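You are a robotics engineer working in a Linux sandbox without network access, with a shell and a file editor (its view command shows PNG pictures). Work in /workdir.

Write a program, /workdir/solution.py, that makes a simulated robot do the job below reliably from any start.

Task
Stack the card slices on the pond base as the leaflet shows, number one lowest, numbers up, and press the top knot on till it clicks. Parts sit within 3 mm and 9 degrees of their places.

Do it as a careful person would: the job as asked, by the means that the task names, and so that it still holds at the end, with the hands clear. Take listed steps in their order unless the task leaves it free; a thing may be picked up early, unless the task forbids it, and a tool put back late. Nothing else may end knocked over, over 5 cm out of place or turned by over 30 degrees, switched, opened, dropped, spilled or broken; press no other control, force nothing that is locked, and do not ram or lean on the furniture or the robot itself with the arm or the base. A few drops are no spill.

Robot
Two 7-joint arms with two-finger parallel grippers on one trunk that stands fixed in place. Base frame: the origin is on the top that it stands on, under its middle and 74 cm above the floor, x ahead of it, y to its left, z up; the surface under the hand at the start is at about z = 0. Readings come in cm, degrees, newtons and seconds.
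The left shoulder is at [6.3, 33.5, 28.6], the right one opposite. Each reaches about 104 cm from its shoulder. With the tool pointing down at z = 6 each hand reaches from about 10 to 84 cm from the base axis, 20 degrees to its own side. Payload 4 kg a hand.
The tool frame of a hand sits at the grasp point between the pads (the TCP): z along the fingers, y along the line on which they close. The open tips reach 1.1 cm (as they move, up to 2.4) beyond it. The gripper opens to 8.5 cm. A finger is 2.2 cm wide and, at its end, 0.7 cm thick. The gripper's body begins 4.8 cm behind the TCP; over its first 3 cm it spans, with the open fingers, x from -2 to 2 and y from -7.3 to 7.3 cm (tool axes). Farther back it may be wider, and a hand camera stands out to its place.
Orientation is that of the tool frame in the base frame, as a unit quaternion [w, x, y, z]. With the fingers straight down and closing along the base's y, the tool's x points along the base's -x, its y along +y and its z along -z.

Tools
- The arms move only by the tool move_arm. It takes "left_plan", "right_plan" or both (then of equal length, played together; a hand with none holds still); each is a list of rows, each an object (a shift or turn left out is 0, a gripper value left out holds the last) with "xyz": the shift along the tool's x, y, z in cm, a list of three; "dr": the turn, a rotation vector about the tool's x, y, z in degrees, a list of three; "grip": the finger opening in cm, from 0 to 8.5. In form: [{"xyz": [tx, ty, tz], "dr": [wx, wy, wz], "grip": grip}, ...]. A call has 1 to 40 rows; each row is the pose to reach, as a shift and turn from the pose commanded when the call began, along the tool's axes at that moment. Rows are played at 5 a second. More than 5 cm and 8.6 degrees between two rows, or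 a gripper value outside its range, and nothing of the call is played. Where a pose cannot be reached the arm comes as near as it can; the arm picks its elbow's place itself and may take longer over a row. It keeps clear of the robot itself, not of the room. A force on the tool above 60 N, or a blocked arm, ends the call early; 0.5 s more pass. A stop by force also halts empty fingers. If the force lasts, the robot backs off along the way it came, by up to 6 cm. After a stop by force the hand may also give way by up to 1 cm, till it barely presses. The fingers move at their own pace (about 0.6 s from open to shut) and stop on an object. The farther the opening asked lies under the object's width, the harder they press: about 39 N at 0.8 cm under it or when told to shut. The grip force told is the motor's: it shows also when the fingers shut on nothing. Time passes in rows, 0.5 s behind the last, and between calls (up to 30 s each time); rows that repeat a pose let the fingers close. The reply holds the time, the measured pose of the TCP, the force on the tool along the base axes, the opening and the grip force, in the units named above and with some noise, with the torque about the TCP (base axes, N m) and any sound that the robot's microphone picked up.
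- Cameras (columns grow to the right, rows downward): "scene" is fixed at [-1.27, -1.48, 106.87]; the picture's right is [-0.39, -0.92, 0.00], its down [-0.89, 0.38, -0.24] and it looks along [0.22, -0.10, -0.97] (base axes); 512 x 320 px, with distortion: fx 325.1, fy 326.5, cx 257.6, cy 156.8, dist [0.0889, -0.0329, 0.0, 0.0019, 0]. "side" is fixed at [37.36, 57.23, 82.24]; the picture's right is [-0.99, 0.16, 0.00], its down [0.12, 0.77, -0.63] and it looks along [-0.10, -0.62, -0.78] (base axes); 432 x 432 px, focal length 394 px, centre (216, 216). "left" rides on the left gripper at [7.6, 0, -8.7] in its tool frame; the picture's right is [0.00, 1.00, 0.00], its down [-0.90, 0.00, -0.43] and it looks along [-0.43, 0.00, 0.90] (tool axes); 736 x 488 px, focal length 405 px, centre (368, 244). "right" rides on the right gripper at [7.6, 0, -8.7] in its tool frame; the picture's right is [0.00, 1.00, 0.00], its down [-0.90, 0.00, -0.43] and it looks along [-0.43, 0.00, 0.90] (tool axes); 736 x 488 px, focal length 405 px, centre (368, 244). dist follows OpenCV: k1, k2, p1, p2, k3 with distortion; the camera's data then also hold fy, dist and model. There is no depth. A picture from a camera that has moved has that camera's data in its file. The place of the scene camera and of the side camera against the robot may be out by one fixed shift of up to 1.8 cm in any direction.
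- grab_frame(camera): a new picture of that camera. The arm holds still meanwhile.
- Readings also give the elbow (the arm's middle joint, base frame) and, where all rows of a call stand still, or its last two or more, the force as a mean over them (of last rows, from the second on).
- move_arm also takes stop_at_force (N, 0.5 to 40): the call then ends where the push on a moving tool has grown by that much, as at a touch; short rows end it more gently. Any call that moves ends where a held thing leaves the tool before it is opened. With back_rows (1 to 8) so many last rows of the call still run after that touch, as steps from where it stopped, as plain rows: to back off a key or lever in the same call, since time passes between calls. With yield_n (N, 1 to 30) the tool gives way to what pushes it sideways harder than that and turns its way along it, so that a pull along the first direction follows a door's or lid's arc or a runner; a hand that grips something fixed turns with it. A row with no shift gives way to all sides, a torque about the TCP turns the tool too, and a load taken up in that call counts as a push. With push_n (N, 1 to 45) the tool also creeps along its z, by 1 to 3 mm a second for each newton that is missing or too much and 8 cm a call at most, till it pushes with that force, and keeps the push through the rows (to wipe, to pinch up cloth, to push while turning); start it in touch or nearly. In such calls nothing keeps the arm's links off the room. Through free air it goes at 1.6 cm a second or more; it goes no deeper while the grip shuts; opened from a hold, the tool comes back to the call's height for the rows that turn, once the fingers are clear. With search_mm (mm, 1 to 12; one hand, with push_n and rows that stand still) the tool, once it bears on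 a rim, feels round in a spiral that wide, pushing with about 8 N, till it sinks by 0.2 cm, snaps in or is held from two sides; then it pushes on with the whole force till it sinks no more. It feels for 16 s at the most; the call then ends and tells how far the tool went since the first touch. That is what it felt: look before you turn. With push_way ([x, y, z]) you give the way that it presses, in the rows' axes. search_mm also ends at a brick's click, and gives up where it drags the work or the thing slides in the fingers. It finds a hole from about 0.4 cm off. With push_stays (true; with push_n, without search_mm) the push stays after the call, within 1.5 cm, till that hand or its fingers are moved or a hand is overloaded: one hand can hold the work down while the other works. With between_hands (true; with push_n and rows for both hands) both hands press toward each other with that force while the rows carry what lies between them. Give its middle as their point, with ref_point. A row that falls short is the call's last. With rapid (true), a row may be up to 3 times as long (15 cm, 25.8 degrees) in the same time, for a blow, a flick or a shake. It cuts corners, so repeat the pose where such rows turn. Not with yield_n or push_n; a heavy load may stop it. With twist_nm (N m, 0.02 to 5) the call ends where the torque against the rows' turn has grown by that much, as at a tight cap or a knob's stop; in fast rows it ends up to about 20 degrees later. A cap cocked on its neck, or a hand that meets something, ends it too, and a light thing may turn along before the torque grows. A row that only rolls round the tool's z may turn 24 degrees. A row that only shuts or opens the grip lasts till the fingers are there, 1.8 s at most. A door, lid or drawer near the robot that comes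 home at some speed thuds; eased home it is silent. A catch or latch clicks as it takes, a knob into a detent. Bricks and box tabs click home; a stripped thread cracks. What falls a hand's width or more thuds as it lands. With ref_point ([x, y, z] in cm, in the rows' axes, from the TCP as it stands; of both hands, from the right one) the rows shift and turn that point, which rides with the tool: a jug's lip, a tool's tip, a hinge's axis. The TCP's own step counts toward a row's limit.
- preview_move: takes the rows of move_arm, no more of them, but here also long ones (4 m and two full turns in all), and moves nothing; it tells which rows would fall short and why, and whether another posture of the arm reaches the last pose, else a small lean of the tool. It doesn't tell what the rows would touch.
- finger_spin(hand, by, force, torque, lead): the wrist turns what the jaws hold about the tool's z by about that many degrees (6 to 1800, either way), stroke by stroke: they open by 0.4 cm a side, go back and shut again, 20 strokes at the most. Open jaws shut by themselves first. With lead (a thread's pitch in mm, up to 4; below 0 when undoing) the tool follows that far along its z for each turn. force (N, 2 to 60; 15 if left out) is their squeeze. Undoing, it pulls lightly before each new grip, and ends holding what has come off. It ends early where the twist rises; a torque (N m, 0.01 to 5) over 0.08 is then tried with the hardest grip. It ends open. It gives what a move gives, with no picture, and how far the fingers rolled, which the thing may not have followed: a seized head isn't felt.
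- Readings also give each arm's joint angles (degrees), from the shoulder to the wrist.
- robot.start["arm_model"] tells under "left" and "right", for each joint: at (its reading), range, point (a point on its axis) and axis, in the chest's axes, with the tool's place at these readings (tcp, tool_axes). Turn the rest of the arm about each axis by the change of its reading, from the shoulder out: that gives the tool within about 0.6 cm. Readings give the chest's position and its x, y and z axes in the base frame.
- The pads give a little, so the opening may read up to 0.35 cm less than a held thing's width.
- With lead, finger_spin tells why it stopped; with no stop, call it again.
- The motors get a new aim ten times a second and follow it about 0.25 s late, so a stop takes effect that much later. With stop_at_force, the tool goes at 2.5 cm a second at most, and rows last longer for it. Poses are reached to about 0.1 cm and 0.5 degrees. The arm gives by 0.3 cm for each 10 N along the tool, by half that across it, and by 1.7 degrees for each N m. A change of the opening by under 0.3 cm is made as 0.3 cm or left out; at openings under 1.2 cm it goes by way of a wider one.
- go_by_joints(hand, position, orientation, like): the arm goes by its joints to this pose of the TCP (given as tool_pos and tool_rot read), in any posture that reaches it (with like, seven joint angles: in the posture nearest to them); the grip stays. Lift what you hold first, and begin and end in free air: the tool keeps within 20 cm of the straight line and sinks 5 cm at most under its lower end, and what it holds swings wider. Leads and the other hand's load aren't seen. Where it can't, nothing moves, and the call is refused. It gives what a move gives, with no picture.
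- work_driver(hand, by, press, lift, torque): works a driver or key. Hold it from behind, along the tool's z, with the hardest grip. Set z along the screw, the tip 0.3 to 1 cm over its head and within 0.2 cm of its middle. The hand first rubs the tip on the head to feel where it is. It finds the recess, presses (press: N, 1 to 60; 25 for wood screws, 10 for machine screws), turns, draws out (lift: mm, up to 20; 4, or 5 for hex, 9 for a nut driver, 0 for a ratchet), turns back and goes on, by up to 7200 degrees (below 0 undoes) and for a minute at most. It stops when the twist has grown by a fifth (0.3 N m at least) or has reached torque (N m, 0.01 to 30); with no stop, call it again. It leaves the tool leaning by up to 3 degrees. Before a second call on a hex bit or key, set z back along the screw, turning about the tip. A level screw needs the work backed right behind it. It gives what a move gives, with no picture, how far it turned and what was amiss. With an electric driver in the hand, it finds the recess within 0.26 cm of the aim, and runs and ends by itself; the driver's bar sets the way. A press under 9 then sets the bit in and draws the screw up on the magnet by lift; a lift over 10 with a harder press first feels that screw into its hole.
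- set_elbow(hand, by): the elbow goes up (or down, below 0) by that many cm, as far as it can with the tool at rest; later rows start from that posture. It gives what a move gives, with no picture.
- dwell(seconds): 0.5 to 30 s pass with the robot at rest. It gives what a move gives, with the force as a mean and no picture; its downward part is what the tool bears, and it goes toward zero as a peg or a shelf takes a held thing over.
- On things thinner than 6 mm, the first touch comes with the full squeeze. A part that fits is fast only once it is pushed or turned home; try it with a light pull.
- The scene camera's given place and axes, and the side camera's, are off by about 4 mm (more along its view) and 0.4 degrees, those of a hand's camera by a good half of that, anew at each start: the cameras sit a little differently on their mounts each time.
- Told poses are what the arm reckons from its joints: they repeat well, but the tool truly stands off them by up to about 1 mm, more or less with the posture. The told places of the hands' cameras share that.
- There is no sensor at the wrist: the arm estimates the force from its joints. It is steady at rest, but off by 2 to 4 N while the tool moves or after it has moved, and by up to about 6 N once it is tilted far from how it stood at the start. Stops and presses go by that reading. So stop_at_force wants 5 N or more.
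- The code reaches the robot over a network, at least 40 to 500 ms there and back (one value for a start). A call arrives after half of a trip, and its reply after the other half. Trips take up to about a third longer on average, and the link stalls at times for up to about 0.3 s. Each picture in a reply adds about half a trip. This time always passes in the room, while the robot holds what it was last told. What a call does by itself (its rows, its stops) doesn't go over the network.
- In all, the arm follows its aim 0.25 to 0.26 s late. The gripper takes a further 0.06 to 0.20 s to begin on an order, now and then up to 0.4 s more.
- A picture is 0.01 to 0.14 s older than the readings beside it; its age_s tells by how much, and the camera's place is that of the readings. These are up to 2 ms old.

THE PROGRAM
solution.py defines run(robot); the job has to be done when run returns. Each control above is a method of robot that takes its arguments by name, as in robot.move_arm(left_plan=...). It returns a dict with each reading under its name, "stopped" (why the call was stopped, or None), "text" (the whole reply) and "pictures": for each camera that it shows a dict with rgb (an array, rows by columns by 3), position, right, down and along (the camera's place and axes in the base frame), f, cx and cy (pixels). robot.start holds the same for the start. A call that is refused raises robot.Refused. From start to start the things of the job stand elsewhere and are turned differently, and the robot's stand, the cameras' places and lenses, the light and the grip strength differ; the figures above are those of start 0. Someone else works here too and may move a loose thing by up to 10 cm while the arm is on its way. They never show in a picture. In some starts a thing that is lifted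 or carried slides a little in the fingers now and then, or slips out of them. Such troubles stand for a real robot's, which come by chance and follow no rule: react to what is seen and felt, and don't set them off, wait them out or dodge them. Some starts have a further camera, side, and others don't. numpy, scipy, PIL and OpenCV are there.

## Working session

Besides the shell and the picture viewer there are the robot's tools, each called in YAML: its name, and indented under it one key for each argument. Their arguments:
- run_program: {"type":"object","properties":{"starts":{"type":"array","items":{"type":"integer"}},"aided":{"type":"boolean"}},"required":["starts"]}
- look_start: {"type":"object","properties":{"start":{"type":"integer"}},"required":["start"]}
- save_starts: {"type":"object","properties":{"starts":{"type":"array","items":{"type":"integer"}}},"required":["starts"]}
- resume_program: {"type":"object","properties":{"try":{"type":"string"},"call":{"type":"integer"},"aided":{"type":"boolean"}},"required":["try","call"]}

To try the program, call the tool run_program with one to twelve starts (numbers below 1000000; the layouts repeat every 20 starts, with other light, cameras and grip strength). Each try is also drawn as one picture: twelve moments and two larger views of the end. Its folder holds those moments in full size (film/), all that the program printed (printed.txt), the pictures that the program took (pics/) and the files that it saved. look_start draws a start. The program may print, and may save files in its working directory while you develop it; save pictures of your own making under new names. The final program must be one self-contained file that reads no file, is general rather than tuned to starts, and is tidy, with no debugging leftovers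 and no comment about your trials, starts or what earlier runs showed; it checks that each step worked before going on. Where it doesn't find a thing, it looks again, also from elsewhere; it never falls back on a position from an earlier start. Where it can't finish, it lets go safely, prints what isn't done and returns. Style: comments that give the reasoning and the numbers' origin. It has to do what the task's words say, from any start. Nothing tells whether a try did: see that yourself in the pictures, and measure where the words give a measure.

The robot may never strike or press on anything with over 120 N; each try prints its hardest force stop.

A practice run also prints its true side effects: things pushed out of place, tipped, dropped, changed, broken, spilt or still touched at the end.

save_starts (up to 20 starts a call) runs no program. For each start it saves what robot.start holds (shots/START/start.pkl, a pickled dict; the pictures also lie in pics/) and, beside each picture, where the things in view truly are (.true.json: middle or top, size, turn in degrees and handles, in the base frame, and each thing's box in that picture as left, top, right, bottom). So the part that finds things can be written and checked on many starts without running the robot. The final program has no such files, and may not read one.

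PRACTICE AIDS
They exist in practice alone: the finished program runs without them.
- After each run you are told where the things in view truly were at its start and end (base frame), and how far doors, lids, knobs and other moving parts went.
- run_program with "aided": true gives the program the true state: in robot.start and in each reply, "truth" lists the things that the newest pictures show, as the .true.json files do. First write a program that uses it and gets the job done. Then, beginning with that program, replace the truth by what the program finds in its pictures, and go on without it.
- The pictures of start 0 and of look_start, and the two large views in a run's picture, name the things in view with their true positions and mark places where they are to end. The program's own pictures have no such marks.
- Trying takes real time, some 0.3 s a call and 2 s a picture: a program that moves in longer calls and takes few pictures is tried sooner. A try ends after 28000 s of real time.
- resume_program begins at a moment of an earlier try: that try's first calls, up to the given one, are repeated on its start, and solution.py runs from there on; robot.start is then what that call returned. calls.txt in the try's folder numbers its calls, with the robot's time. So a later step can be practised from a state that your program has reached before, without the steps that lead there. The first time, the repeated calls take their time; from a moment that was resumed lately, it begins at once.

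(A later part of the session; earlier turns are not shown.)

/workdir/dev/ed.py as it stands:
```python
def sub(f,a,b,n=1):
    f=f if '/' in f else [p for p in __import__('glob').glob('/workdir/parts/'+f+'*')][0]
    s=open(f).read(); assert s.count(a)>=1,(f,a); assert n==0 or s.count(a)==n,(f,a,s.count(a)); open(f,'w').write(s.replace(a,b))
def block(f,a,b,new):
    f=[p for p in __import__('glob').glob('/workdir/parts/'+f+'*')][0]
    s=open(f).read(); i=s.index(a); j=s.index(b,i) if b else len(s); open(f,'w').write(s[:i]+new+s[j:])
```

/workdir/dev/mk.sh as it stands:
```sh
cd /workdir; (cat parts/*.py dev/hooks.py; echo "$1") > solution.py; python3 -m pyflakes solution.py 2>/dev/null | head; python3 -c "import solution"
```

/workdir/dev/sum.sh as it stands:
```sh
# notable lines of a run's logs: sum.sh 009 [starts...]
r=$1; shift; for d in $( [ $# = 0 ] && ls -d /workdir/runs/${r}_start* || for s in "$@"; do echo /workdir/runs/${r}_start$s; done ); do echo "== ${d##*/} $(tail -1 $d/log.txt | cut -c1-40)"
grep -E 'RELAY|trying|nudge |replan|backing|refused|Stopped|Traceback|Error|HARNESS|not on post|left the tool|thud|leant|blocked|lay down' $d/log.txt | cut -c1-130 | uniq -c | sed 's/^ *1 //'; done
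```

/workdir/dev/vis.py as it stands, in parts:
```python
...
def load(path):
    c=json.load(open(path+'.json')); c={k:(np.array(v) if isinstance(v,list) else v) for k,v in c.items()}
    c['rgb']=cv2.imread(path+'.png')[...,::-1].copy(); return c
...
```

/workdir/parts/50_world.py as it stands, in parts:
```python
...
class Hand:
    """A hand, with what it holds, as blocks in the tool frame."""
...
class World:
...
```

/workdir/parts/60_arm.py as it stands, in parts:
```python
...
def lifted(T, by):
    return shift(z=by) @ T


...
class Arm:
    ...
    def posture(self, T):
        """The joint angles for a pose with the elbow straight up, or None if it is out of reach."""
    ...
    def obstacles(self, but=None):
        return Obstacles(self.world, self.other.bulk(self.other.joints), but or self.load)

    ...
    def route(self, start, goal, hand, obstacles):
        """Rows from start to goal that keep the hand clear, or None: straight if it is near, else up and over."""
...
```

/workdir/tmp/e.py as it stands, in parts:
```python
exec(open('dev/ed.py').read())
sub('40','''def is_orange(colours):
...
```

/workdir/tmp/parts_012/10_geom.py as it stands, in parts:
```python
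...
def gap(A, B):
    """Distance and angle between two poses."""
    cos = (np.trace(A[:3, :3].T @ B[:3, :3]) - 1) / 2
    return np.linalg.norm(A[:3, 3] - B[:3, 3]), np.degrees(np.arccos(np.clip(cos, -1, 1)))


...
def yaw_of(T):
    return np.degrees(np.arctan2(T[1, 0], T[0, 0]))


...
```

```bash
cd /workdir && tail -12 runs/014_start45/log.txt; python3 - <<'E'
import pickle
st,log=pickle.load(open('runs/014_start45/log.pkl','rb')); print(list(st.keys()))
E
```

```text
Traceback (most recent call last):
  File "solution.py", line 2134, in run
    try: _run(REC)
         ~~~~^^^^^
  File "solution.py", line 2142, in _run
    job=Job(robot); job.get_ready(); job.survey(); job.add(1); job.clear_hands()
  File "solution.py", line 2095, in _keep
    global JOB,RNG; _init(self,robot); JOB=self; RNG=np.random.default_rng(int(robot.start['pictures']['scene']['rgb'].sum())%100000)
                                                                               ~~~~~~~~~~~~~~~~~~~~~~~^^^^^^^^^
KeyError: 'scene'
TRUE 1:2.9/1/90 2:1.4/-90/0 3:1.4/-90/0 4:1.4/-91/0 5:1.4/-90/0 6:1.4/-90/0 7:1.4/87/0 8:0.5/117/0 9:0.9/-155/12 10:0.5/38/0 11:1.4/15/0 12:0.5/-86/0 13:0.9/-35/88
END calls 0 t 52.2 cpu 0.496819424
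['stopped', 'text', 'time_s', 'left_tool_pos', 'left_tool_rot', 'left_contact_force', 'left_mean force', 'left_moment', 'left_opening', 'left_finger_force', 'left_joint angles', 'left_elbow', 'right_tool_pos', 'right_tool_rot', 'right_contact_force', 'right_mean force', 'right_moment', 'right_opening', 'right_finger_force', 'right_joint angles', 'right_elbow', "right joints allow a turn about the tool's z of", 'chest position', 'chest axes', 'truth', 'pictures', 'arm_model']
```

```bash
cd /workdir && python3 - <<'E'
exec(open('dev/ed.py').read())
sub('/workdir/dev/hooks.py',"int(robot.start['pictures']['scene']['rgb'].sum())%100000","int(sum(p['rgb'].sum() for p in robot.start['pictures'].values()))%100000")
E
bash dev/mk.sh "PARTS_=PARTS
def _run(robot):
    job=Job(robot); job.get_ready(); job.survey(); job.add(1); job.clear_hands()"
```

```text
(no output)
```

resume_program:
  try: "013_start45"
  call: 34
  aided: true

```text
start 45: the program ran to its end; ended at 493 s after 214 calls; force stops 0; side effects: none; picture: runs/015_start45/film.png
truly, at the start (base frame, cm): body slice middle [17.4, 30.0, 1.4], turned -90.0 degrees; body slice middle [36.9, -2.5, 1.4], turned -90.0 degrees; body slice middle [17.4, -2.5, 1.4], turned -90.0 degrees; body slice middle [42.5, 14.5, 1.4], turned -91.0 degrees; body slice middle [27.4, -2.5, 1.4], turned -90.0 degrees; body slice middle [27.4, 30.0, 1.4], turned -90.0 degrees; neck slice middle [34.5, -17.8, 1.4], turned 87.0 degrees; head slice middle [19.1, 52.7, 0.5], turned 117.0 degrees; beak slice middle [39.2, 49.3, 0.9], turned -155.0 degrees; eye slice middle [5.1, -16.2, 0.5], turned 38.0 degrees; head slice middle [35.3, 39.3, 1.4], turned 15.0 degrees; head slice middle [26.7,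 -24.0, 0.5], turned -86.0 degrees; top knot middle [45.2, -3.3, 0.9], turned -35.0 degrees; duck model leaflet middle [56.9, 14.0, 13.3], turned -90.0 degrees; duck model board middle [27.4, 14.0, 0.5], turned -90.0 degrees; pond base middle [22.9, 14.0, 8.6], turned -90.0 degrees
truly, at the end (base frame, cm): body slice middle [22.9, 14.6, 3.6], turned -90.0 degrees; body slice middle [36.9, -2.5, 1.4], turned -90.0 degrees; body slice middle [17.4, -2.5, 1.4], turned -90.0 degrees; body slice middle [42.6, 14.5, 1.4], turned -91.0 degrees; body slice middle [27.4, -2.5, 1.4], turned -90.0 degrees; body slice middle [27.4, 30.0, 1.4], turned -90.0 degrees; neck slice middle [34.5, -17.8, 1.4], turned 87.0 degrees; head slice middle [19.1, 52.7, 0.5], turned 117.0 degrees; beak slice middle [39.2, 49.3, 0.9], turned -155.0 degrees; eye slice middle [5.1, -16.2, 0.5], turned 38.0 degrees; head slice middle [35.3, 39.3, 1.4], turned 15.0 degrees; head slice middle [26.7, -24.0, 0.5], turned -86.0 degrees; top knot middle [45.2, -3.3, 0.9], turned -35.0 degrees; duck model leaflet middle [56.9, 14.0, 13.3], turned -90.0 degrees
```

```bash
cd /workdir && tail -n +15 runs/015_start45/log.txt | cut -c1-150
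```

```text
[56 t=169] PLAN 1 left RELAY at [34.48 13.41  3.39] cost 3.4 lean 39/10
  [58] refit merit 0.23 [34.52 13.35  3.18] tilt 41.6 err [ 0.01 -0.83  0.06] yaw 11.6 tilt 41.6/90.0
  [74] not on post
[101 t=268] PLAN 1 left  at [27.05 34.48  3.8 ] cost 1.8 lean 54/30
  [107] base q 0.90 [0.68 0.56] moved [-0.03  0.1  -0.13] yaw -89.9 err [-0.08  0.19 -0.06]
  [109] refit merit 0.12 [27.87 34.27  4.91] tilt 141.4 err [-9.39 17.17  1.11] yaw -97.9 tilt 141.4/90.0
  [125] not on post
  nudge left [36.46 17.27  6.2 ] [36.46 12.27  6.2 ]
  nudged [36.49 12.27  6.14] [ 0.6  1.4 -0.5]
[160 t=398] PLAN 1 right RELAY at [34.25 12.26  2.1 ] cost 0.0 lean 9/5
  [162] refit merit 0.99 [34.41 12.2   2.08] tilt 171.6 err [ 0.24 -0.03  0.02] yaw -0.2 tilt 171.6/172.0
  [164] refit merit 0.73 [34.38 12.14  2.23] tilt 171.6 err [ 0.21 -0.09  0.17] yaw -0.1 tilt 171.6/172.0
  [166] refit merit 0.92 [34.31 12.2   2.23] tilt 171.9 err [ 0.14 -0.02  0.15] yaw -0.3 tilt 171.9/172.0
  grip 1 width 4.00 opening 3.97 44.3 [-1.1 -1.3  1.2]
  [169] held q 0.94 seen [0.87] shift [ 0.   -0.07  0.  ] turn [ 0.66 -0.08  0.04] open 3.97 err [0.13 0.03 0.07] yaw -0.2 tilt 171.9/172.0
  lay down [35.   26.18  2.56] tilt 175 lean 5
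[177 t=423] PLAN 1 right RELAY at [34.96 26.19  1.92] cost 3.6 lean 60/50
  [179] refit merit 1.00 [34.93 26.26  1.92] tilt 180.0 err [ 0.02 -0.04  0.02] yaw -0.3 tilt 180.0/180.0
  [181] refit merit 0.90 [34.98 26.24  1.96] tilt 179.9 err [ 0.07 -0.06  0.05] yaw -0.4 tilt 179.9/180.0
  [183] refit merit 0.99 [34.96 26.21  1.96] tilt 179.8 err [ 0.05 -0.09  0.07] yaw -0.3 tilt 179.8/180.0
  grip 1 width 4.00 opening 3.97 44.7 [ 1.4 -1.1  0.8]
  [186] held q 0.98 seen [0.88] shift [ 0.02 -0.04  0.04] turn [ 0.07  0.4  -0.36] open 3.97 err [ 0.1  -0.11  0.  ] yaw 0.1 tilt 180.0/180.0
  lay down [33.4  25.8   2.32] tilt 70 lean 50
[196 t=465] PLAN 1 left  at [33.84 24.92  0.93] cost 1.8 lean 30/30
  [198] refit merit 0.99 [33.81 24.96  0.92] tilt 0.3 err [-0.1   0.04  0.02] yaw 0.5 tilt 0.3/0.0
  [200] refit merit 0.86 [33.81 24.9   1.  ] tilt 0.5 err [-0.1  -0.02  0.12] yaw 0.4 tilt 0.5/0.0
  [202] refit merit 0.99 [33.82 24.95  0.96] tilt 0.1 err [-0.09  0.02  0.06] yaw 0.4 tilt 0.1/0.0
  grip 1 width 4.00 opening 3.97 44.3 [-0.9 -0.7  1.7]
  [205] held q 0.99 seen [0.87] shift [-0.05  0.01  0.07] turn [-0.02 -0.04  0.04] open 3.97 err [-0.04  0.06  0.05] yaw 0.5 tilt 0.0/0.0
  [207] held q 0.90 seen [0.87] shift [ 0.01 -0.   -0.  ] turn [-0.06  0.17  0.  ] open 3.97 err [-0.    0.07  0.05] yaw 0.4 tilt 0.0/0.0
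  base check 0.97 [0.57] [ 0.06 -0.04  0.07]
  [208] above off [ 0.01  0.01 -0.02] 0.32 force [-1.7  0.3  1.3] q [ 74.  21.  14. 112.   9.  74.  25.]
    [209 move_arm] stopped in row 29 (left hand): the force on the tool changed by as much as 
  thread left 0.10 [ 0.6 -0.2  2.7] off [ 0.01 -0.03  0.09]
  [212] on post [0.01 0.02 0.05] 0.4 true [22.9, 14.6, 3.6]
TRUE 1:3.6/-90/0 2:1.4/-90/0 3:1.4/-90/0 4:1.4/-91/0 5:1.4/-90/0 6:1.4/-90/0 7:1.4/87/0 8:0.5/117/0 9:0.9/-155/12 10:0.5/38/0 11:1.4/15/0 12:0.5/-86/0
END calls 214 t 493.4 cpu 134.826388305
```

```bash
cd /workdir && bash dev/mk.sh && rm -f runs/00[78]_*/log.pkl runs/011_*/log.pkl
```

```text
(no output)
```

run_program:
  starts: [48,49,50,51,52,53,54,55,56,57,58,59]
  aided: true

```text
start 48: the program ran to its end; ended at 671 s after 358 calls; force stops 0; side effects: none; picture: runs/016_start48/film.png
truly, at the start (base frame, cm): body slice middle [27.4, 10.0, 1.4], turned -90.0 degrees; body slice middle [46.9, -22.5, 1.4], turned -90.0 degrees; body slice middle [27.4, -22.5, 1.4], turned -90.0 degrees; body slice middle [47.4, 10.7, 1.4], turned -37.0 degrees; body slice middle [37.4, -22.5, 1.4], turned -90.0 degrees; body slice middle [37.4, 10.0, 1.4], turned -90.0 degrees; neck slice middle [50.7, -35.5, 1.4], turned -38.0 degrees; head slice middle [24.0, 32.1, 0.5], turned -96.0 degrees; beak slice middle [51.1, 24.9, 1.4], turned 85.0 degrees; eye slice middle [19.9, -34.7, 1.0], turned -30.0 degrees; head slice middle [37.4, 22.0, 1.4], turned -90.0 degrees; head slice middle [40.9, -32.8, 1.4], turned -89.0 degrees; top knot middle [50.8, -5.1, 1.8], turned 152.0 degrees; pond base middle [32.9, -6.0, 8.6], turned -90.0 degrees; duck model leaflet middle [66.8,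 -11.1, 13.3], turned -90.0 degrees; duck model board middle [37.4, -6.0, 0.5], turned -90.0 degrees
truly, at the end (base frame, cm): body slice middle [33.0, -5.5, 3.6], turned -90.0 degrees; body slice middle [33.0, -5.5, 4.6], turned -90.0 degrees; body slice middle [32.9, -5.8, 5.6], turned -90.0 degrees; body slice middle [33.0, -6.3, 6.6], turned -90.0 degrees; body slice middle [33.0, -6.7, 7.6], turned -90.0 degrees; body slice middle [33.0, -7.2, 8.6], turned -90.0 degrees; neck slice middle [33.0, -3.2, 9.6], turned -90.0 degrees; head slice middle [33.0, -3.2, 10.6], turned -90.0 degrees; beak slice middle [32.9, -2.4, 11.5], turned -88.0 degrees; eye slice middle [32.9, -3.2, 12.5], turned -91.0 degrees; head slice middle [32.9, -3.2, 13.5], turned -89.0 degrees; head slice middle [33.0, -3.2, 14.5], turned -90.0 degrees; top knot middle [32.9, -3.2, 16.4], turned -48.0 degrees

start 49: the program ran to its end; ended at 558 s after 337 calls; force stops 0; side effects: none; picture: runs/016_start49/film.png
truly, at the start (base frame, cm): body slice middle [17.4, 30.0, 1.4], turned -90.0 degrees; body slice middle [36.9, -2.5, 1.4], turned -90.0 degrees; body slice middle [17.4, -2.5, 1.4], turned -90.0 degrees; body slice middle [37.8, 21.6, 1.4], turned -179.0 degrees; body slice middle [27.4, -2.5, 1.4], turned -90.0 degrees; body slice middle [27.4, 30.0, 1.4], turned -90.0 degrees; neck slice middle [44.3, -17.8, 1.0], turned 119.0 degrees; head slice middle [17.4, 42.0, 1.4], turned -90.0 degrees; beak slice middle [44.3, 43.1, 1.1], turned -26.0 degrees; eye slice middle [19.1, -12.0, 1.4], turned 92.0 degrees; head slice middle [35.8, 42.3, 1.4], turned -19.0 degrees; head slice middle [43.3, -9.4, 1.2], turned 98.0 degrees; top knot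 middle [44.6, 11.1, 0.9], turned -107.0 degrees; duck model leaflet middle [56.9, 14.0, 13.3], turned -90.0 degrees; duck model board middle [27.4, 14.0, 0.5], turned -90.0 degrees; pond base middle [22.9, 14.0, 8.6], turned -90.0 degrees
truly, at the end (base frame, cm): body slice middle [22.9, 14.5, 3.6], turned -90.0 degrees; body slice middle [22.9, 14.5, 4.6], turned -90.0 degrees; body slice middle [22.9, 14.2, 5.6], turned -90.0 degrees; body slice middle [22.8, 13.7, 6.6], turned -90.0 degrees; body slice middle [22.9, 13.3, 7.6], turned -90.0 degrees; body slice middle [22.9, 12.7, 8.6], turned -90.0 degrees; neck slice middle [22.9, 16.8, 9.6], turned -91.0 degrees; head slice middle [22.9, 16.8, 10.6], turned -90.0 degrees; beak slice middle [22.9, 17.7, 11.5], turned -90.0 degrees; eye slice middle [22.9, 16.9, 12.5], turned -89.0 degrees; head slice middle [22.9, 16.9, 13.5], turned -88.0 degrees; head slice middle [22.9, 16.9, 14.5], turned -90.0 degrees; top knot middle [22.9, 16.8, 16.4], turned 34.0 degrees; duck model leaflet middle [56.9, 14.0, 13.3], turned -90.0 degrees

start 50: the program ran to its end; ended at 551 s after 398 calls; force stops 0; side effects: none; picture: runs/016_start50/film.png
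truly, at the start (base frame, cm): body slice middle [22.4, 15.0, 1.4], turned -90.0 degrees; body slice middle [48.2, -17.6, 1.3], turned 89.0 degrees; body slice middle [22.4, -17.5, 1.4], turned -90.0 degrees; body slice middle [43.4, 14.9, 1.4], turned 78.0 degrees; body slice middle [32.4, -17.5, 1.4], turned -90.0 degrees; body slice middle [32.4, 15.0, 1.4], turned -90.0 degrees; neck slice middle [39.4, -40.2, 0.5], turned 140.0 degrees; head slice middle [22.4, 27.0, 1.4], turned -90.0 degrees; beak slice middle [45.0, 32.2, 1.4], turned 166.0 degrees; eye slice middle [25.2, -29.1, 1.4], turned -69.0 degrees; head slice middle [33.3, 37.6, 0.5], turned -68.0 degrees; head slice middle [48.3, -39.0, 0.5], turned -82.0 degrees; top knot middle [47.6, -0.3, 1.8], turned 92.0 degrees; duck model leaflet middle [61.9, -1.0, 13.3], turned -90.0 degrees; duck model board middle [32.4, -1.0, 0.5], turned -90.0 degrees; pond base middle [27.9, -1.0, 8.6], turned -90.0 degrees
truly, at the end (base frame, cm): body slice middle [27.9, -0.4, 3.6], turned -90.0 degrees; body slice middle [27.9, -0.5, 4.6], turned -90.0 degrees; body slice middle [27.8, -0.7, 5.6], turned -90.0 degrees; body slice middle [27.9, -1.2, 6.6], turned -90.0 degrees; body slice middle [27.9, -1.7, 7.6], turned -90.0 degrees; body slice middle [27.9, -2.2, 8.6], turned -90.0 degrees; neck slice middle [27.9, 1.9, 9.6], turned -90.0 degrees; head slice middle [27.9, 1.9, 10.6], turned -90.0 degrees; beak slice middle [27.8, 2.7, 11.5], turned -90.0 degrees; eye slice middle [27.9, 1.9, 12.5], turned -89.0 degrees; head slice middle [27.8, 1.9, 13.5], turned -90.0 degrees; head slice middle [27.9, 1.9, 14.5], turned -90.0 degrees; top knot middle [27.9, 1.8, 16.4], turned 47.0 degrees

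start 51: the program ran to its end; ended at 583 s after 394 calls; force stops 0; side effects: none; picture: runs/016_start51/film.png
truly, at the start (base frame, cm): body slice middle [22.4, 30.0, 1.4], turned -90.0 degrees; body slice middle [41.9, -2.5, 1.4], turned -90.0 degrees; body slice middle [22.4, -2.5, 1.4], turned -90.0 degrees; body slice middle [41.9, 30.0, 1.4], turned -90.0 degrees; body slice middle [32.4, -2.5, 1.4], turned -90.0 degrees; body slice middle [32.4, 30.0, 1.4], turned -90.0 degrees; neck slice middle [36.8, -24.7, 0.5], turned -78.0 degrees; head slice middle [22.4, 42.0, 1.4], turned -90.0 degrees; beak slice middle [41.9, 41.5, 1.4], turned -90.0 degrees; eye slice middle [10.2, -7.9, 0.5], turned 100.0 degrees; head slice middle [46.2, 51.6, 0.5], turned 72.0 degrees; head slice middle [48.8, -16.6, 1.1], turned -159.0 degrees; top knot middle [42.9, 19.8, 1.8], turned 94.0 degrees; duck model leaflet middle [60.7, 11.8, 13.3], turned -93.0 degrees; pond base middle [27.9, 14.0, 8.6], turned -90.0 degrees; duck model board middle [32.4, 14.0, 0.5], turned -90.0 degrees
truly, at the end (base frame, cm): body slice middle [27.9, 14.5, 3.6], turned -90.0 degrees; body slice middle [27.9, 14.4, 4.6], turned -90.0 degrees; body slice middle [27.9, 14.3, 5.6], turned -90.0 degrees; body slice middle [27.9, 13.8, 6.6], turned -90.0 degrees; body slice middle [27.9, 13.3, 7.6], turned -90.0 degrees; body slice middle [27.9, 12.8, 8.6], turned -90.0 degrees; neck slice middle [27.9, 16.9, 9.6], turned -90.0 degrees; head slice middle [27.9, 16.8, 10.6], turned -90.0 degrees; beak slice middle [27.9, 17.6, 11.5], turned -92.0 degrees; eye slice middle [27.9, 16.8, 12.5], turned -89.0 degrees; head slice middle [27.9, 16.8, 13.5], turned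 -89.0 degrees; head slice middle [27.9, 16.8, 14.5], turned -89.0 degrees; top knot middle [27.9, 16.8, 16.4], turned 62.0 degrees

start 52: the program did not end by itself; ended at 16953 s after 20899 calls; force stops 0; side effects: none; picture: runs/016_start52/film.png
truly, at the start (base frame, cm): body slice middle [27.4, 30.0, 1.4], turned -90.0 degrees; body slice middle [46.9, -2.5, 1.4], turned -90.0 degrees; body slice middle [27.4, -2.5, 1.4], turned -90.0 degrees; body slice middle [52.4, 27.5, 1.4], turned -83.0 degrees; body slice middle [37.4, -2.5, 1.4], turned -90.0 degrees; body slice middle [37.4, 30.0, 1.4], turned -90.0 degrees; neck slice middle [39.9, -14.6, 1.4], turned -3.0 degrees; head slice middle [27.4, 42.0, 1.4], turned -90.0 degrees; beak slice middle [44.6, 41.2, 1.4], turned -114.0 degrees; eye slice middle [30.0, -15.3, 1.4], turned 86.0 degrees; head slice middle [51.7, 51.7, 0.5], turned -11.0 degrees; head slice middle [50.0, -24.7, 0.5], turned -54.0 degrees; top knot middle [54.6, -0.9, 0.9], turned -71.0 degrees; pond base middle [32.9, 14.0, 8.6], turned -90.0 degrees; duck model board middle [37.4, 14.0, 0.5], turned -90.0 degrees; duck model leaflet middle [66.9, 14.0, 13.3], turned -90.0 degrees
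truly, at the end (base frame, cm): body slice middle [27.4, 30.0, 1.4], turned -90.0 degrees; body slice middle [46.9, -2.5, 1.4], turned -90.0 degrees; body slice middle [27.4, -2.5, 1.4], turned -90.0 degrees; body slice middle [52.4, 27.5, 1.4], turned -83.0 degrees; body slice middle [37.4, -2.5, 1.4], turned -90.0 degrees; body slice middle [37.4, 30.0, 1.4], turned -90.0 degrees; neck slice middle [39.9, -14.6, 1.4], turned -3.0 degrees; head slice middle [27.4, 42.0, 1.4], turned -90.0 degrees; beak slice middle [44.6, 41.2, 1.4], turned -114.0 degrees; eye slice middle [30.0, -15.3, 1.4], turned 86.0 degrees; head slice middle [51.7, 51.7, 0.5], turned -11.0 degrees; head slice middle [50.0, -24.7, 0.5], turned -54.0 degrees; top knot middle [54.6, -0.9, 0.9], turned -71.0 degrees; pond base middle [32.9, 14.0, 8.6], turned -90.0 degrees; duck model board middle [37.4, 14.0, 0.5], turned -90.0 degrees

start 53: the program ran to its end; ended at 525 s after 370 calls; force stops 0; side effects: none; picture: runs/016_start53/film.png
truly, at the start (base frame, cm): body slice middle [17.4, 25.0, 1.4], turned -90.0 degrees; body slice middle [36.9, -7.5, 1.4], turned -90.0 degrees; body slice middle [17.4, -7.5, 1.4], turned -90.0 degrees; body slice middle [36.9, 25.0, 1.4], turned -90.0 degrees; body slice middle [27.4, -7.5, 1.4], turned -90.0 degrees; body slice middle [27.4, 25.0, 1.4], turned -90.0 degrees; neck slice middle [40.2, -24.4, 1.3], turned 77.0 degrees; head slice middle [17.4, 37.0, 1.4], turned -90.0 degrees; beak slice middle [40.3, 44.9, 0.9], turned -130.0 degrees; eye slice middle [18.5, -19.3, 1.4], turned -116.0 degrees; head slice middle [44.2, 36.2, 1.1], turned 73.0 degrees; head slice middle [25.0, -29.7, 0.5], turned 43.0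 degrees; top knot middle [47.3, 24.5, 0.9], turned 98.0 degrees; duck model leaflet middle [55.3, -0.9, 13.3], turned -88.0 degrees; pond base middle [22.9, 9.0, 8.6], turned -90.0 degrees; duck model board middle [27.4, 9.0, 0.5], turned -90.0 degrees
truly, at the end (base frame, cm): body slice middle [23.0, 9.5, 3.6], turned -90.0 degrees; body slice middle [22.9, 9.4, 4.6], turned -90.0 degrees; body slice middle [22.9, 9.2, 5.6], turned -90.0 degrees; body slice middle [22.9, 8.7, 6.6], turned -90.0 degrees; body slice middle [23.0, 8.2, 7.6], turned -90.0 degrees; body slice middle [23.0, 7.8, 8.6], turned -90.0 degrees; neck slice middle [23.0, 11.8, 9.6], turned -90.0 degrees; head slice middle [23.0, 11.8, 10.6], turned -90.0 degrees; beak slice middle [23.0, 12.6, 11.5], turned -90.0 degrees; eye slice middle [22.9, 11.8, 12.5], turned -90.0 degrees; head slice middle [22.9, 11.8, 13.5], turned -90.0 degrees; head slice middle [23.0, 11.8, 14.5], turned -91.0 degrees; top knot middle [22.9, 11.8, 16.4], turned 105.0 degrees

start 54: the program ran to its end; ended at 503 s after 365 calls; force stops 0; side effects: none; picture: runs/016_start54/film.png
truly, at the start (base frame, cm): body slice middle [27.4, 20.0, 1.4], turned -90.0 degrees; body slice middle [46.9, -12.5, 1.4], turned -90.0 degrees; body slice middle [27.4, -12.5, 1.4], turned -90.0 degrees; body slice middle [50.5, 14.2, 1.4], turned 107.0 degrees; body slice middle [37.4, -12.5, 1.4], turned -90.0 degrees; body slice middle [37.4, 20.0, 1.4], turned -90.0 degrees; neck slice middle [44.0, -27.5, 1.4], turned -135.0 degrees; head slice middle [27.4, 32.0, 1.4], turned -90.0 degrees; beak slice middle [53.1, 34.9, 1.4], turned -156.0 degrees; eye slice middle [29.6, -22.9, 1.4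], turned -96.0 degrees; head slice middle [37.4, 32.0, 1.4], turned -90.0 degrees; head slice middle [36.6, -27.8, 1.4], turned -150.0 degrees; top knot middle [52.4, -12.2, 1.8], turned 80.0 degrees; pond base middle [32.9, 4.0, 8.6], turned -90.0 degrees; duck model board middle [37.4, 4.0, 0.5], turned -90.0 degrees; duck model leaflet middle [66.9, 4.0, 13.3], turned -90.0 degrees
truly, at the end (base frame, cm): body slice middle [33.0, 4.5, 3.6], turned -90.0 degrees; body slice middle [32.9, 4.4, 4.6], turned -90.0 degrees; body slice middle [32.9, 4.2, 5.6], turned -90.0 degrees; body slice middle [32.9, 3.7, 6.6], turned -90.0 degrees; body slice middle [32.9, 3.3, 7.6], turned -90.0 degrees; body slice middle [32.9, 2.8, 8.6], turned -90.0 degrees; head slice middle [33.0, 6.8, 10.6], turned -90.0 degrees; beak slice middle [32.9, 7.7, 11.5], turned -91.0 degrees; eye slice middle [32.9, 6.9, 12.5], turned -89.0 degrees; head slice middle [33.0, 6.8, 13.5], turned -90.0 degrees; head slice middle [32.9, 6.8, 14.5], turned -89.0 degrees; top knot middle [32.9, 6.8, 16.4], turned 62.0 degrees

start 55: the program ran to its end; ended at 1321 s after 603 calls; force stops 0; side effects: none; picture: runs/016_start55/film.png
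truly, at the start (base frame, cm): body slice middle [22.4, 25.0, 1.4], turned -90.0 degrees; body slice middle [41.9, -7.5, 1.4], turned -90.0 degrees; body slice middle [22.4, -7.5, 1.4], turned -90.0 degrees; body slice middle [44.7, 18.1, 1.4], turned -64.0 degrees; body slice middle [32.4, -7.5, 1.4], turned -90.0 degrees; body slice middle [48.5, -5.1, 1.2], turned 83.0 degrees; neck slice middle [41.1, -27.8, 0.5], turned 8.0 degrees; head slice middle [22.4, 37.0, 1.4], turned -90.0 degrees; beak slice middle [44.5, 48.6, 0.5], turned -51.0 degrees; eye slice middle [17.4, -22.8, 1.4], turned -131.0 degrees; head slice middle [40.5, 32.4, 1.4], turned -33.0 degrees; head slice middle [45.5, -19.6, 1.4], turned -1.0 degrees; top knot middle [45.6, 7.1, 1.8], turned -121.0 degrees; duck model leaflet middle [61.9, 9.0, 13.3], turned -90.0 degrees; duck model board middle [32.4, 9.0, 0.5], turned -90.0 degrees; pond base middle [27.9, 9.0, 8.6], turned -90.0 degrees
truly, at the end (base frame, cm): body slice middle [27.9, 9.5, 3.6], turned -90.0 degrees; body slice middle [27.9, 9.4, 4.6], turned -90.0 degrees; body slice middle [27.9, 9.2, 5.6], turned -90.0 degrees; body slice middle [27.9, 8.7, 6.6], turned -90.0 degrees; body slice middle [28.0, 8.2, 7.6], turned -90.0 degrees; body slice middle [50.0, 0.9, 0.5], turned 109.0 degrees; neck slice middle [41.1, -27.8, 0.5], turned 8.0 degrees; head slice middle [22.4, 37.0, 1.4], turned -90.0 degrees; beak slice middle [44.5, 48.6, 0.5], turned -51.0 degrees; eye slice middle [17.4, -22.8, 1.4], turned -131.0 degrees; head slice middle [40.5, 32.4, 1.4], turned -33.0 degrees; head slice middle [45.5, -19.6, 1.4], turned -1.0 degrees; top knot middle [45.2, 7.3, 1.8], turned 150.0 degrees

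start 56: the program ran to its end; ended at 519 s after 380 calls; force stops 0; side effects: none; picture: runs/016_start56/film.png
truly, at the start (base frame, cm): body slice middle [22.4, 25.0, 1.4], turned -90.0 degrees; body slice middle [41.9, -7.5, 1.4], turned -90.0 degrees; body slice middle [22.4, -7.5, 1.4], turned -90.0 degrees; body slice middle [41.9, 25.0, 1.4], turned -90.0 degrees; body slice middle [32.4, -7.5, 1.4], turned -90.0 degrees; body slice middle [32.4, 25.0, 1.4], turned -90.0 degrees; neck slice middle [35.4, -19.6, 1.4], turned -54.0 degrees; head slice middle [22.4, 37.0, 1.4], turned -90.0 degrees; beak slice middle [49.8, 37.5, 1.0], turned 89.0 degrees; eye slice middle [24.8, -20.9, 1.4], turned 28.0 degrees; head slice middle [41.3, 44.0, 1.0], turned 22.0 degrees; head slice middle [34.5, -27.9, 0.5], turned 10.0 degrees; top knot middle [50.5, 1.9, 0.9], turned -41.0 degrees; duck model leaflet middle [61.7, 9.9, 13.3], turned -91.0 degrees; duck model board middle [32.4, 9.0, 0.5], turned -90.0 degrees; pond base middle [27.9, 9.0, 8.6], turned -90.0 degrees
truly, at the end (base frame, cm): body slice middle [28.0, 9.5, 3.6], turned -90.0 degrees; body slice middle [28.0, 9.4, 4.6], turned -90.0 degrees; body slice middle [27.9, 9.2, 5.6], turned -90.0 degrees; body slice middle [27.9, 8.7, 6.6], turned -90.0 degrees; body slice middle [27.9, 8.2, 7.6], turned -90.0 degrees; body slice middle [27.9, 7.8, 8.6], turned -90.0 degrees; neck slice middle [27.9, 11.8, 9.6], turned -91.0 degrees; head slice middle [28.0, 11.8, 10.6], turned -90.0 degrees; beak slice middle [27.9, 12.7, 11.5], turned -90.0 degrees; eye slice middle [27.9, 11.8, 12.5], turned -91.0 degrees; head slice middle [27.9, 11.8, 13.5], turned -92.0 degrees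; head slice middle [27.9, 11.8, 14.5], turned -90.0 degrees; top knot middle [27.9, 11.8, 16.4], turned -79.0 degrees

start 57: the program ran to its end; ended at 540 s after 344 calls; force stops 0; side effects: none; picture: runs/016_start57/film.png
truly, at the start (base frame, cm): body slice middle [17.4, 25.0, 1.4], turned -90.0 degrees; body slice middle [36.9, -7.5, 1.4], turned -90.0 degrees; body slice middle [17.4, -7.5, 1.4], turned -90.0 degrees; body slice middle [39.2, 22.3, 1.4], turned 17.0 degrees; body slice middle [27.4, -7.5, 1.4], turned -90.0 degrees; body slice middle [27.4, 25.0, 1.4], turned -90.0 degrees; neck slice middle [41.2, -19.8, 1.4], turned 8.0 degrees; head slice middle [15.0, 46.5, 0.5], turned -64.0 degrees; beak slice middle [41.5, 34.6, 1.4], turned -93.0 degrees; eye slice middle [19.5, -22.8, 1.4], turned -66.0 degrees; head slice middle [33.8, 47.9, 0.5], turned 103.0 degrees; head slice middle [28.9, -18.6, 1.4], turned -36.0 degrees; top knot middle [46.2, -4.2, 0.9], turned 25.0 degrees; duck model leaflet middle [56.9, 9.0, 13.3], turned -90.0 degrees; duck model board middle [27.4, 9.0, 0.5], turned -90.0 degrees; pond base middle [22.9, 9.0, 8.6], turned -90.0 degrees
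truly, at the end (base frame, cm): body slice middle [23.1, 9.6, 3.6], turned -91.0 degrees; body slice middle [23.1, 9.5, 4.6], turned -91.0 degrees; body slice middle [23.0, 9.3, 5.6], turned -91.0 degrees; body slice middle [23.0, 8.8, 6.6], turned -91.0 degrees; body slice middle [23.0, 8.3, 7.6], turned -91.0 degrees; body slice middle [23.0, 7.9, 8.6], turned -91.0 degrees; neck slice middle [23.1, 11.9, 9.6], turned -91.0 degrees; head slice middle [23.1, 11.9, 10.6], turned -91.0 degrees; beak slice middle [23.1, 12.8, 11.5], turned -95.0 degrees; eye slice middle [23.1, 11.9, 12.5], turned -91.0 degrees; head slice middle [23.1, 11.9, 13.5], turned -91.0 degrees; head slice middle [23.1, 11.9, 14.5], turned -91.0 degrees; top knot middle [23.1, 11.9, 16.4], turned -128.0 degrees

start 58: the program ran to its end; ended at 612 s after 403 calls; force stops 0; side effects: none; picture: runs/016_start58/film.png
truly, at the start (base frame, cm): body slice middle [22.4, 15.0, 1.4], turned -90.0 degrees; body slice middle [41.9, -17.5, 1.4], turned -90.0 degrees; body slice middle [22.4, -17.5, 1.4], turned -90.0 degrees; body slice middle [39.3, 10.6, 1.4], turned -87.0 degrees; body slice middle [32.4, -17.5, 1.4], turned -90.0 degrees; body slice middle [32.4, 15.0, 1.4], turned -90.0 degrees; neck slice middle [47.4, -39.8, 0.5], turned -23.0 degrees; head slice middle [22.4, 27.0, 1.4], turned -90.0 degrees; beak slice middle [49.0, 31.9, 1.1], turned 60.0 degrees; eye slice middle [27.4, -31.7, 1.4], turned -110.0 degrees; head slice middle [32.4, 27.0, 1.4], turned -90.0 degrees; head slice middle [32.0, -39.8, 0.5], turned 65.0 degrees; top knot middle [49.4, -23.4, 0.9], turned -80.0 degrees; duck model leaflet middle [61.9, -1.0, 13.3], turned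 -90.0 degrees; duck model board middle [32.4, -1.0, 0.5], turned -90.0 degrees; pond base middle [27.9, -1.0, 8.6], turned -90.0 degrees
truly, at the end (base frame, cm): body slice middle [28.0, -0.4, 3.6], turned -90.0 degrees; body slice middle [28.0, -0.5, 4.6], turned -90.0 degrees; body slice middle [27.9, -0.7, 5.6], turned -90.0 degrees; body slice middle [28.0, -1.3, 6.6], turned -90.0 degrees; body slice middle [28.0, -1.8, 7.6], turned -90.0 degrees; body slice middle [28.0, -2.2, 8.6], turned -90.0 degrees; neck slice middle [27.9, 1.9, 9.6], turned -90.0 degrees; head slice middle [27.9, 1.9, 10.6], turned -90.0 degrees; beak slice middle [27.9, 2.7, 11.5], turned -90.0 degrees; eye slice middle [27.9, 1.8, 12.5], turned -91.0 degrees; head slice middle [27.9, 1.8, 13.5], turned -90.0 degrees; head slice middle [27.9, 1.8, 14.5], turned -89.0 degrees; top knot middle [27.9, 1.8, 16.4], turned -47.0 degrees

start 59: the program ran to its end; ended at 476 s after 334 calls; force stops 0; side effects: none; picture: runs/016_start59/film.png
truly, at the start (base frame, cm): body slice middle [27.4, 15.0, 1.4], turned -90.0 degrees; body slice middle [46.9, -17.5, 1.4], turned -90.0 degrees; body slice middle [27.4, -17.5, 1.4], turned -90.0 degrees; body slice middle [46.9, 15.0, 1.4], turned -90.0 degrees; body slice middle [37.4, -17.5, 1.4], turned -90.0 degrees; body slice middle [37.4, 15.0, 1.4], turned -90.0 degrees; neck slice middle [40.3, -33.6, 1.4], turned 93.0 degrees; head slice middle [27.2, 36.4, 0.5], turned -84.0 degrees; beak slice middle [49.3, 29.7, 1.4], turned 135.0 degrees; eye slice middle [15.1, -28.2, 0.5], turned -164.0 degrees; head slice middle [37.4, 27.0, 1.4], turned -90.0 degrees; head slice middle [48.3, -34.3, 1.3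], turned -16.0 degrees; top knot middle [47.4, 5.6, 1.8], turned 126.0 degrees; pond base middle [32.9, -1.0, 8.6], turned -90.0 degrees; duck model leaflet middle [66.6, -1.7, 13.3], turned -89.0 degrees; duck model board middle [37.4, -1.0, 0.5], turned -90.0 degrees
truly, at the end (base frame, cm): body slice middle [33.0, -0.5, 3.6], turned -90.0 degrees; body slice middle [32.9, -0.6, 4.6], turned -90.0 degrees; body slice middle [32.9, -0.8, 5.6], turned -90.0 degrees; body slice middle [32.9, -1.2, 6.6], turned -90.0 degrees; body slice middle [32.9, -1.7, 7.6], turned -90.0 degrees; body slice middle [33.0, -2.2, 8.6], turned -90.0 degrees; neck slice middle [32.9, 1.8, 9.6], turned -90.0 degrees; head slice middle [33.0, 1.8, 10.6], turned -90.0 degrees; beak slice middle [32.9, 2.6, 11.5], turned -90.0 degrees; eye slice middle [32.9, 1.8, 12.5], turned -90.0 degrees; head slice middle [32.9, 1.8, 13.5], turned -90.0 degrees; head slice middle [32.9, 1.8, 14.5], turned -90.0 degrees; top knot middle [32.9, 1.8, 16.4], turned 48.0 degrees
```

```bash
cd /workdir; bash dev/sum.sh 016 | cut -c1-130
```

```text
== 016_start48 END calls 358 t 671.2 cpu 105.534885878
slice 1: it caught on the post; trying again
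  refused by preview left 0.6
  refused by preview right 3.9
[183 t=322] PLAN 7 right RELAY at [ 50.77 -35.73   1.91] cost 3.9 lean 65/55
  replan 0.99 moved 3.36 179.7
== 016_start49 END calls 337 t 557.7 cpu 39.64929975
  refused by preview right 3.3929673614527767
[308 t=499] PLAN 13 right RELAY at [45.69 11.05  0.88] cost 1.8 lean 11/10
  replan 1.00 moved 0.54 2.2
== 016_start50 END calls 398 t 551.4 cpu 57.344476393
[38 t=60] PLAN 2 right RELAY at [ 47.78 -19.89   1.23] cost 6.9 lean 9/5
[41 t=71] PLAN 2 right RELAY at [ 47.94 -20.1    0.89] cost 12.0 lean 11/0
  lay down [39.85 -6.76  2.64] tilt 20 lean 0
  refused by preview right 0.6
  refused by preview right 1.2
  refused by preview right 0.6
  refused by preview right 3.3999999999999995
  refused by preview right 3.999999999999999
  refused by preview right 1.2
  refused by preview right 3.3999999999999995
    [156 move_arm] stopped in row 4 (left hand): the held thing left the tool; the commanded p
slice 5: it slipped out of the fingers; trying again
slice 12: it caught on the post; trying again
== 016_start51 END calls 394 t 583.3 cpu 58.079470371
  refused by preview right 1.7999999999999998
  refused by preview right 1.2
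      5   refused by preview right 1.7999999999999998
  refused by preview right 4.6
      6   refused by preview right 1.7999999999999998
      2   refused by preview right 4.6
  lay down [35.   30.    1.03] tilt 1 lean 20
     10   refused by preview left 0.0
  refused by preview left 0.6
== 016_start52 
== 016_start53 END calls 370 t 525.2 cpu 42.348564408
  backing off 0.05652296272754898
    [238 move_arm] heard: thud | stopped in row 11 (left hand): the held thing left the tool; the commanded 
slice 9: it slipped out of the fingers; trying again
      3   refused by preview left 0.0
      2   refused by preview right 3.6133333333333333
== 016_start54 END calls 365 t 502.6 cpu 43.765199731
  backing off 0.3687522746415701
  nudge right [ 49.94 -17.77   3.6 ] [ 47.44 -13.44   3.6 ]
  refused by preview left 0.6
  refused by preview left 1.2
  refused by preview left 1.7999999999999998
slice 9: it caught on the post; trying again
== 016_start55 END calls 603 t 1321.4 cpu 392.889171581
  backing off 0.0760193283787621
  lay down [27.99 29.3   1.04] tilt 2 lean 5
[161 t=224] PLAN 6 right RELAY at [47.5  -9.22  1.26] cost 5.8 lean 14/5
[166 t=229] PLAN 6 right RELAY at [48.09 -8.81  1.09] cost 4.8 lean 4/0
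  replan 0.72 moved 0.43 7.1
  refused by preview right 8.602199316335021
[173 t=262] PLAN 6 left RELAY at [47.95 -9.04  0.83] cost 13.1 lean 11/0
  lay down [38.79 23.36  2.69] tilt 20 lean 0
    [184 move_arm] stopped in row 4 (left hand): the held thing left the tool; the commanded p
slice 6: it slipped out of the fingers; trying again
[195 t=299] PLAN 6 right RELAY at [ 48.54 -10.07   0.82] cost 10.0 lean 8/5
  nudge right [52.03 -4.07  4.02] [47.21 -5.37  4.02]
  [233] not on post
  nudge right [50.46 -5.99  5.21] [45.46 -5.99  5.21]
  [285] not on post
  nudge right [50.41 -6.    5.22] [45.41 -6.    5.22]
  [334] not on post
  nudge left [50.46 -6.11  5.21] [45.46 -6.11  5.21]
  [382] not on post
  nudge right [50.46 -5.89  5.44] [45.46 -5.89  5.44]
  [433] not on post
  nudge left [50.48 -6.    5.2 ] [45.48 -6.    5.2 ]
  [482] not on post
  nudge right [50.39 -6.36  5.46] [45.39 -6.36  5.46]
  [531] not on post
  nudge right [50.47 -6.35  5.44] [45.47 -6.35  5.44]
  nudge right [ 46.15 -13.36   3.68] [47.45 -8.53  3.68]
  nudge right [ 49.84 -12.68   2.7 ] [49.84 -7.68  2.7 ]
  nudge right [51.22  3.13  2.96] [49.93 -1.7   2.96]
  nudge right [ 49.9  -10.26   2.7 ] [49.9  -5.26  2.7 ]
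Stopped, since slice 6 would not go on. Not put on: slice 6, slice 7, slice 8, slice 9, slice 10, slice 11, slice 12, the top knot
== 016_start56 END calls 380 t 518.8 cpu 56.927020645
slice 4: it slipped out of the fingers; trying again
    [101 move_arm] stopped in row 1 (left hand): the held thing left the tool; the commanded p
  replan 1.13 moved 0.33 1.4
    [266 move_arm] heard: thud | stopped in row 8 (left hand): the held thing left the tool; the commanded p
slice 10: it slipped out of the fingers; trying again
[342 t=450] PLAN 13 right RELAY at [51.15  2.68  0.88] cost 7.6 lean 15/15
the top knot: the fingers did not close on it; trying again
== 016_start57 END calls 344 t 540.1 cpu 48.631128705
[301 t=464] PLAN 13 left RELAY at [47.05 -3.62  1.6 ] cost 12.1 lean 30/15
  lay down [33.99 22.53  1.88] tilt 89 lean 10
== 016_start58 END calls 403 t 611.5 cpu 95.961741351
    [124 move_arm] stopped in row 4 (left hand): the held thing left the tool; the commanded p
slice 5: it slipped out of the fingers; trying again
    [267 move_arm] stopped in row 3 (right hand): the held thing left the tool; the commanded 
slice 10: it slipped out of the fingers; trying again
[318 t=423] PLAN 12 left RELAY at [ 32.03 -39.77   1.02] cost 3.6 lean 60/60
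  replan 0.97 moved 4.18 179.6
  refused by preview right 3.3200000000000003
  refused by preview right 1.846666666666667
[351 t=510] PLAN 13 left RELAY at [ 48.53 -23.7    0.92] cost 3.3 lean 30/30
  replan 0.76 moved 0.93 29.1
[355 t=525] PLAN 13 right RELAY at [ 48.53 -23.57   1.48] cost 3.8 lean 15/35
  replan 0.85 moved 1.49 37.0
[359 t=532] PLAN 13 left RELAY at [ 48.25 -23.61   0.94] cost 2.5 lean 30/25
  lay down [ 39.58 -13.07   1.88] tilt 89 lean 30
== 016_start59 END calls 334 t 475.9 cpu 33.143924287
```

```bash
cd /workdir; ls -la runs/016_start52 | head -20; head -12 runs/016_start52/log.txt | cut -c1-200; sed -n 1,14p runs/016_start52/calls.txt; tail -3 runs/016_start52/log.txt | cut -c1-200; sort runs/016_start52/log.txt | cut -c1-20 | uniq -c | sort -rn | head -3; cat runs/016_start52/printed.txt | tail -5
```

```text
total 1748
drwxr-xr-x  4 agent agent    4096 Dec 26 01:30 .
drwxr-xr-x 85 agent agent    4096 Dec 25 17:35 ..
-rw-r--r--  1 agent agent  497718 Jan  1  1970 calls.txt
drwxr-xr-x  2 agent agent    4096 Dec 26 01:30 film
-rw-r--r--  1 agent agent 1160327 Jan  1  1970 film.png
-rw-r--r--  1 agent agent       0 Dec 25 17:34 log.txt
drwxr-xr-x  2 agent agent    4096 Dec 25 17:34 pics
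-rw-r--r--  1 agent agent       0 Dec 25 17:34 printed.txt
-rw-r--r--  1 agent agent  108987 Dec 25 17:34 solution.py
1 0.8 s move_arm
2 1.6 s move_arm
3 4.8 s go_by_joints
4 7.8 s move_arm
5 8.6 s move_arm
6 9.4 s move_arm
7 10.2 s move_arm
8 11.0 s move_arm
9 11.8 s move_arm
10 12.6 s move_arm
11 13.4 s move_arm
12 14.3 s move_arm
13 15.1 s move_arm
14 15.9 s move_arm
```

save_starts:
  starts: [52]

```text
shots/52: start.pkl, pics/000_scene.true.json, pics/000_right.true.json, pics/000_left.true.json, pics/000_side.true.json
```

```bash
cd /workdir && cat > tmp/l1.py <<'E'
exec(open('/workdir/dev/load.py').read())
class R: pass
st=pickle.load(open('shots/52/start.pkl','rb')); r=R(); r.start=st
print(st['text'][:900])
w=World(); L,A=Arm(r,'left',w),Arm(r,'right',w); A.other=L; L.other=A
for a in (L,A):
    at=lifted(a.at,max(34-a.at[2,3],0)); a.at=at
    print(a.side,a.joints,a.posture(at), at[:3,3],yaw_of(at))
    rows=a.route(at,a.park,Hand(8.5),a.obstacles())
    print(rows and [(T[:3,3].round().tolist(),round(gap(at,T)[1])) for T in rows])
E
python3 tmp/l1.py; ls runs/016_start52/film; grep -l . runs/0*_start{12,32}/log.txt; head -8 runs/010_start32/calls.txt
```

```text
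time_s: 0.0
left_tool_pos: [43.27, 32.89, 36.07]
left_tool_rot: [0.0, 0.0, 1.0, 0.0]
left_contact_force: [0.0, 0.0, 0.0]
left_moment: [0.0, 0.0, 0.0]
left_opening: 8.52
left_finger_force: 0.1
left_joint angles: [-53.3, 24.9, -80.4, 86.1, 24.5, 89.5, 153.7]
left_elbow: [15.29, 47.39, 67.0]
right_tool_pos: [44.59, -11.37, 30.17]
right_tool_rot: [0.0, 0.0, 1.0, 0.0]
right_contact_force: [0.0, 0.0, 0.0]
right_moment: [0.0, 0.0, 0.0]
right_opening: 8.52
right_finger_force: 0.1
right_joint angles: [5.9, 22.4, -34.2, 83.6, 12.7, 77.8, 139.2]
right_elbow: [21.7, -32.01, 67.59]
chest position: [0.0, -0.02, 28.57]
chest axes: [[1.0, 0.0004, 0.0], [-0.0004, 1.0, 0.0], [0.0, 0.0, 1.0]]
left [-53.3  24.9 -80.4  86.1  24.5  89.5 153.7] [  0.138   8.202   0.     87.641   0.     84.157 179.862] [43.27 32.89 36.07] 180.0
[([43.0, 33.0, 36.0], 0), ([44.0, 33.0, 36.0], 8), ([44.0, 34.0, 37.0], 15), ([44.0, 34.0, 37.0], 23), ([44.0, 35.0, 38.0], 30), ([45.0, 35.0, 38.0], 38), ([45.0, 36.0, 39.0], 46), ([45.0, 36.0, 39.0], 53), ([45.0, 37.0, 39.0], 61), ([46.0, 37.0, 40.0], 68), ([46.0, 38.0, 40.0], 76), ([46.0, 38.0, 41.0], 84), ([46.0, 39.0, 41.0], 91), ([47.0, 39.0, 41.0], 99), ([47.0, 40.0, 42.0], 107), ([47.0, 40.0, 42.0], 110), ([47.0, 40.0, 42.0], 110)]
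right [  5.9  22.4 -34.2  83.6  12.7  77.8 139.2] [ 29.294  18.036  -0.     78.6    -0.     83.364 150.706] [ 44.59 -11.37  34.  ] 180.0
[([45.0, -11.0, 34.0], 0), ([45.0, -13.0, 35.0], 8), ([46.0, -15.0, 35.0], 15), ([47.0, -17.0, 36.0], 23), ([47.0, -19.0, 36.0], 30), ([48.0, -21.0, 37.0], 38), ([48.0, -23.0, 37.0], 46), ([48.0, -25.0, 38.0], 53), ([48.0, -27.0, 38.0], 61), ([48.0, -29.0, 39.0], 68), ([48.0, -31.0, 40.0], 76), ([48.0, -33.0, 40.0], 84), ([48.0, -35.0, 41.0], 91), ([48.0, -37.0, 41.0], 99), ([47.0, -39.0, 42.0], 107), ([47.0, -40.0, 42.0], 110), ([47.0, -40.0, 42.0], 110)]
00_0s.png
01_222s.png
02_782s.png
03_1786s.png
04_2696s.png
05_4068s.png
06_6134s.png
07_7533s.png
08_9251s.png
09_11359s.png
10_13947s.png
11_16953s.png
runs/007_start12/log.txt
runs/010_start32/log.txt
1 0.8 s move_arm
2 1.7 s move_arm
3 6.6 s move_arm
4 9.9 s move_arm
5 13.9 s move_arm
6 15.9 s move_arm
7 16.0 s grab_frame
8 18.9 s move_arm
```

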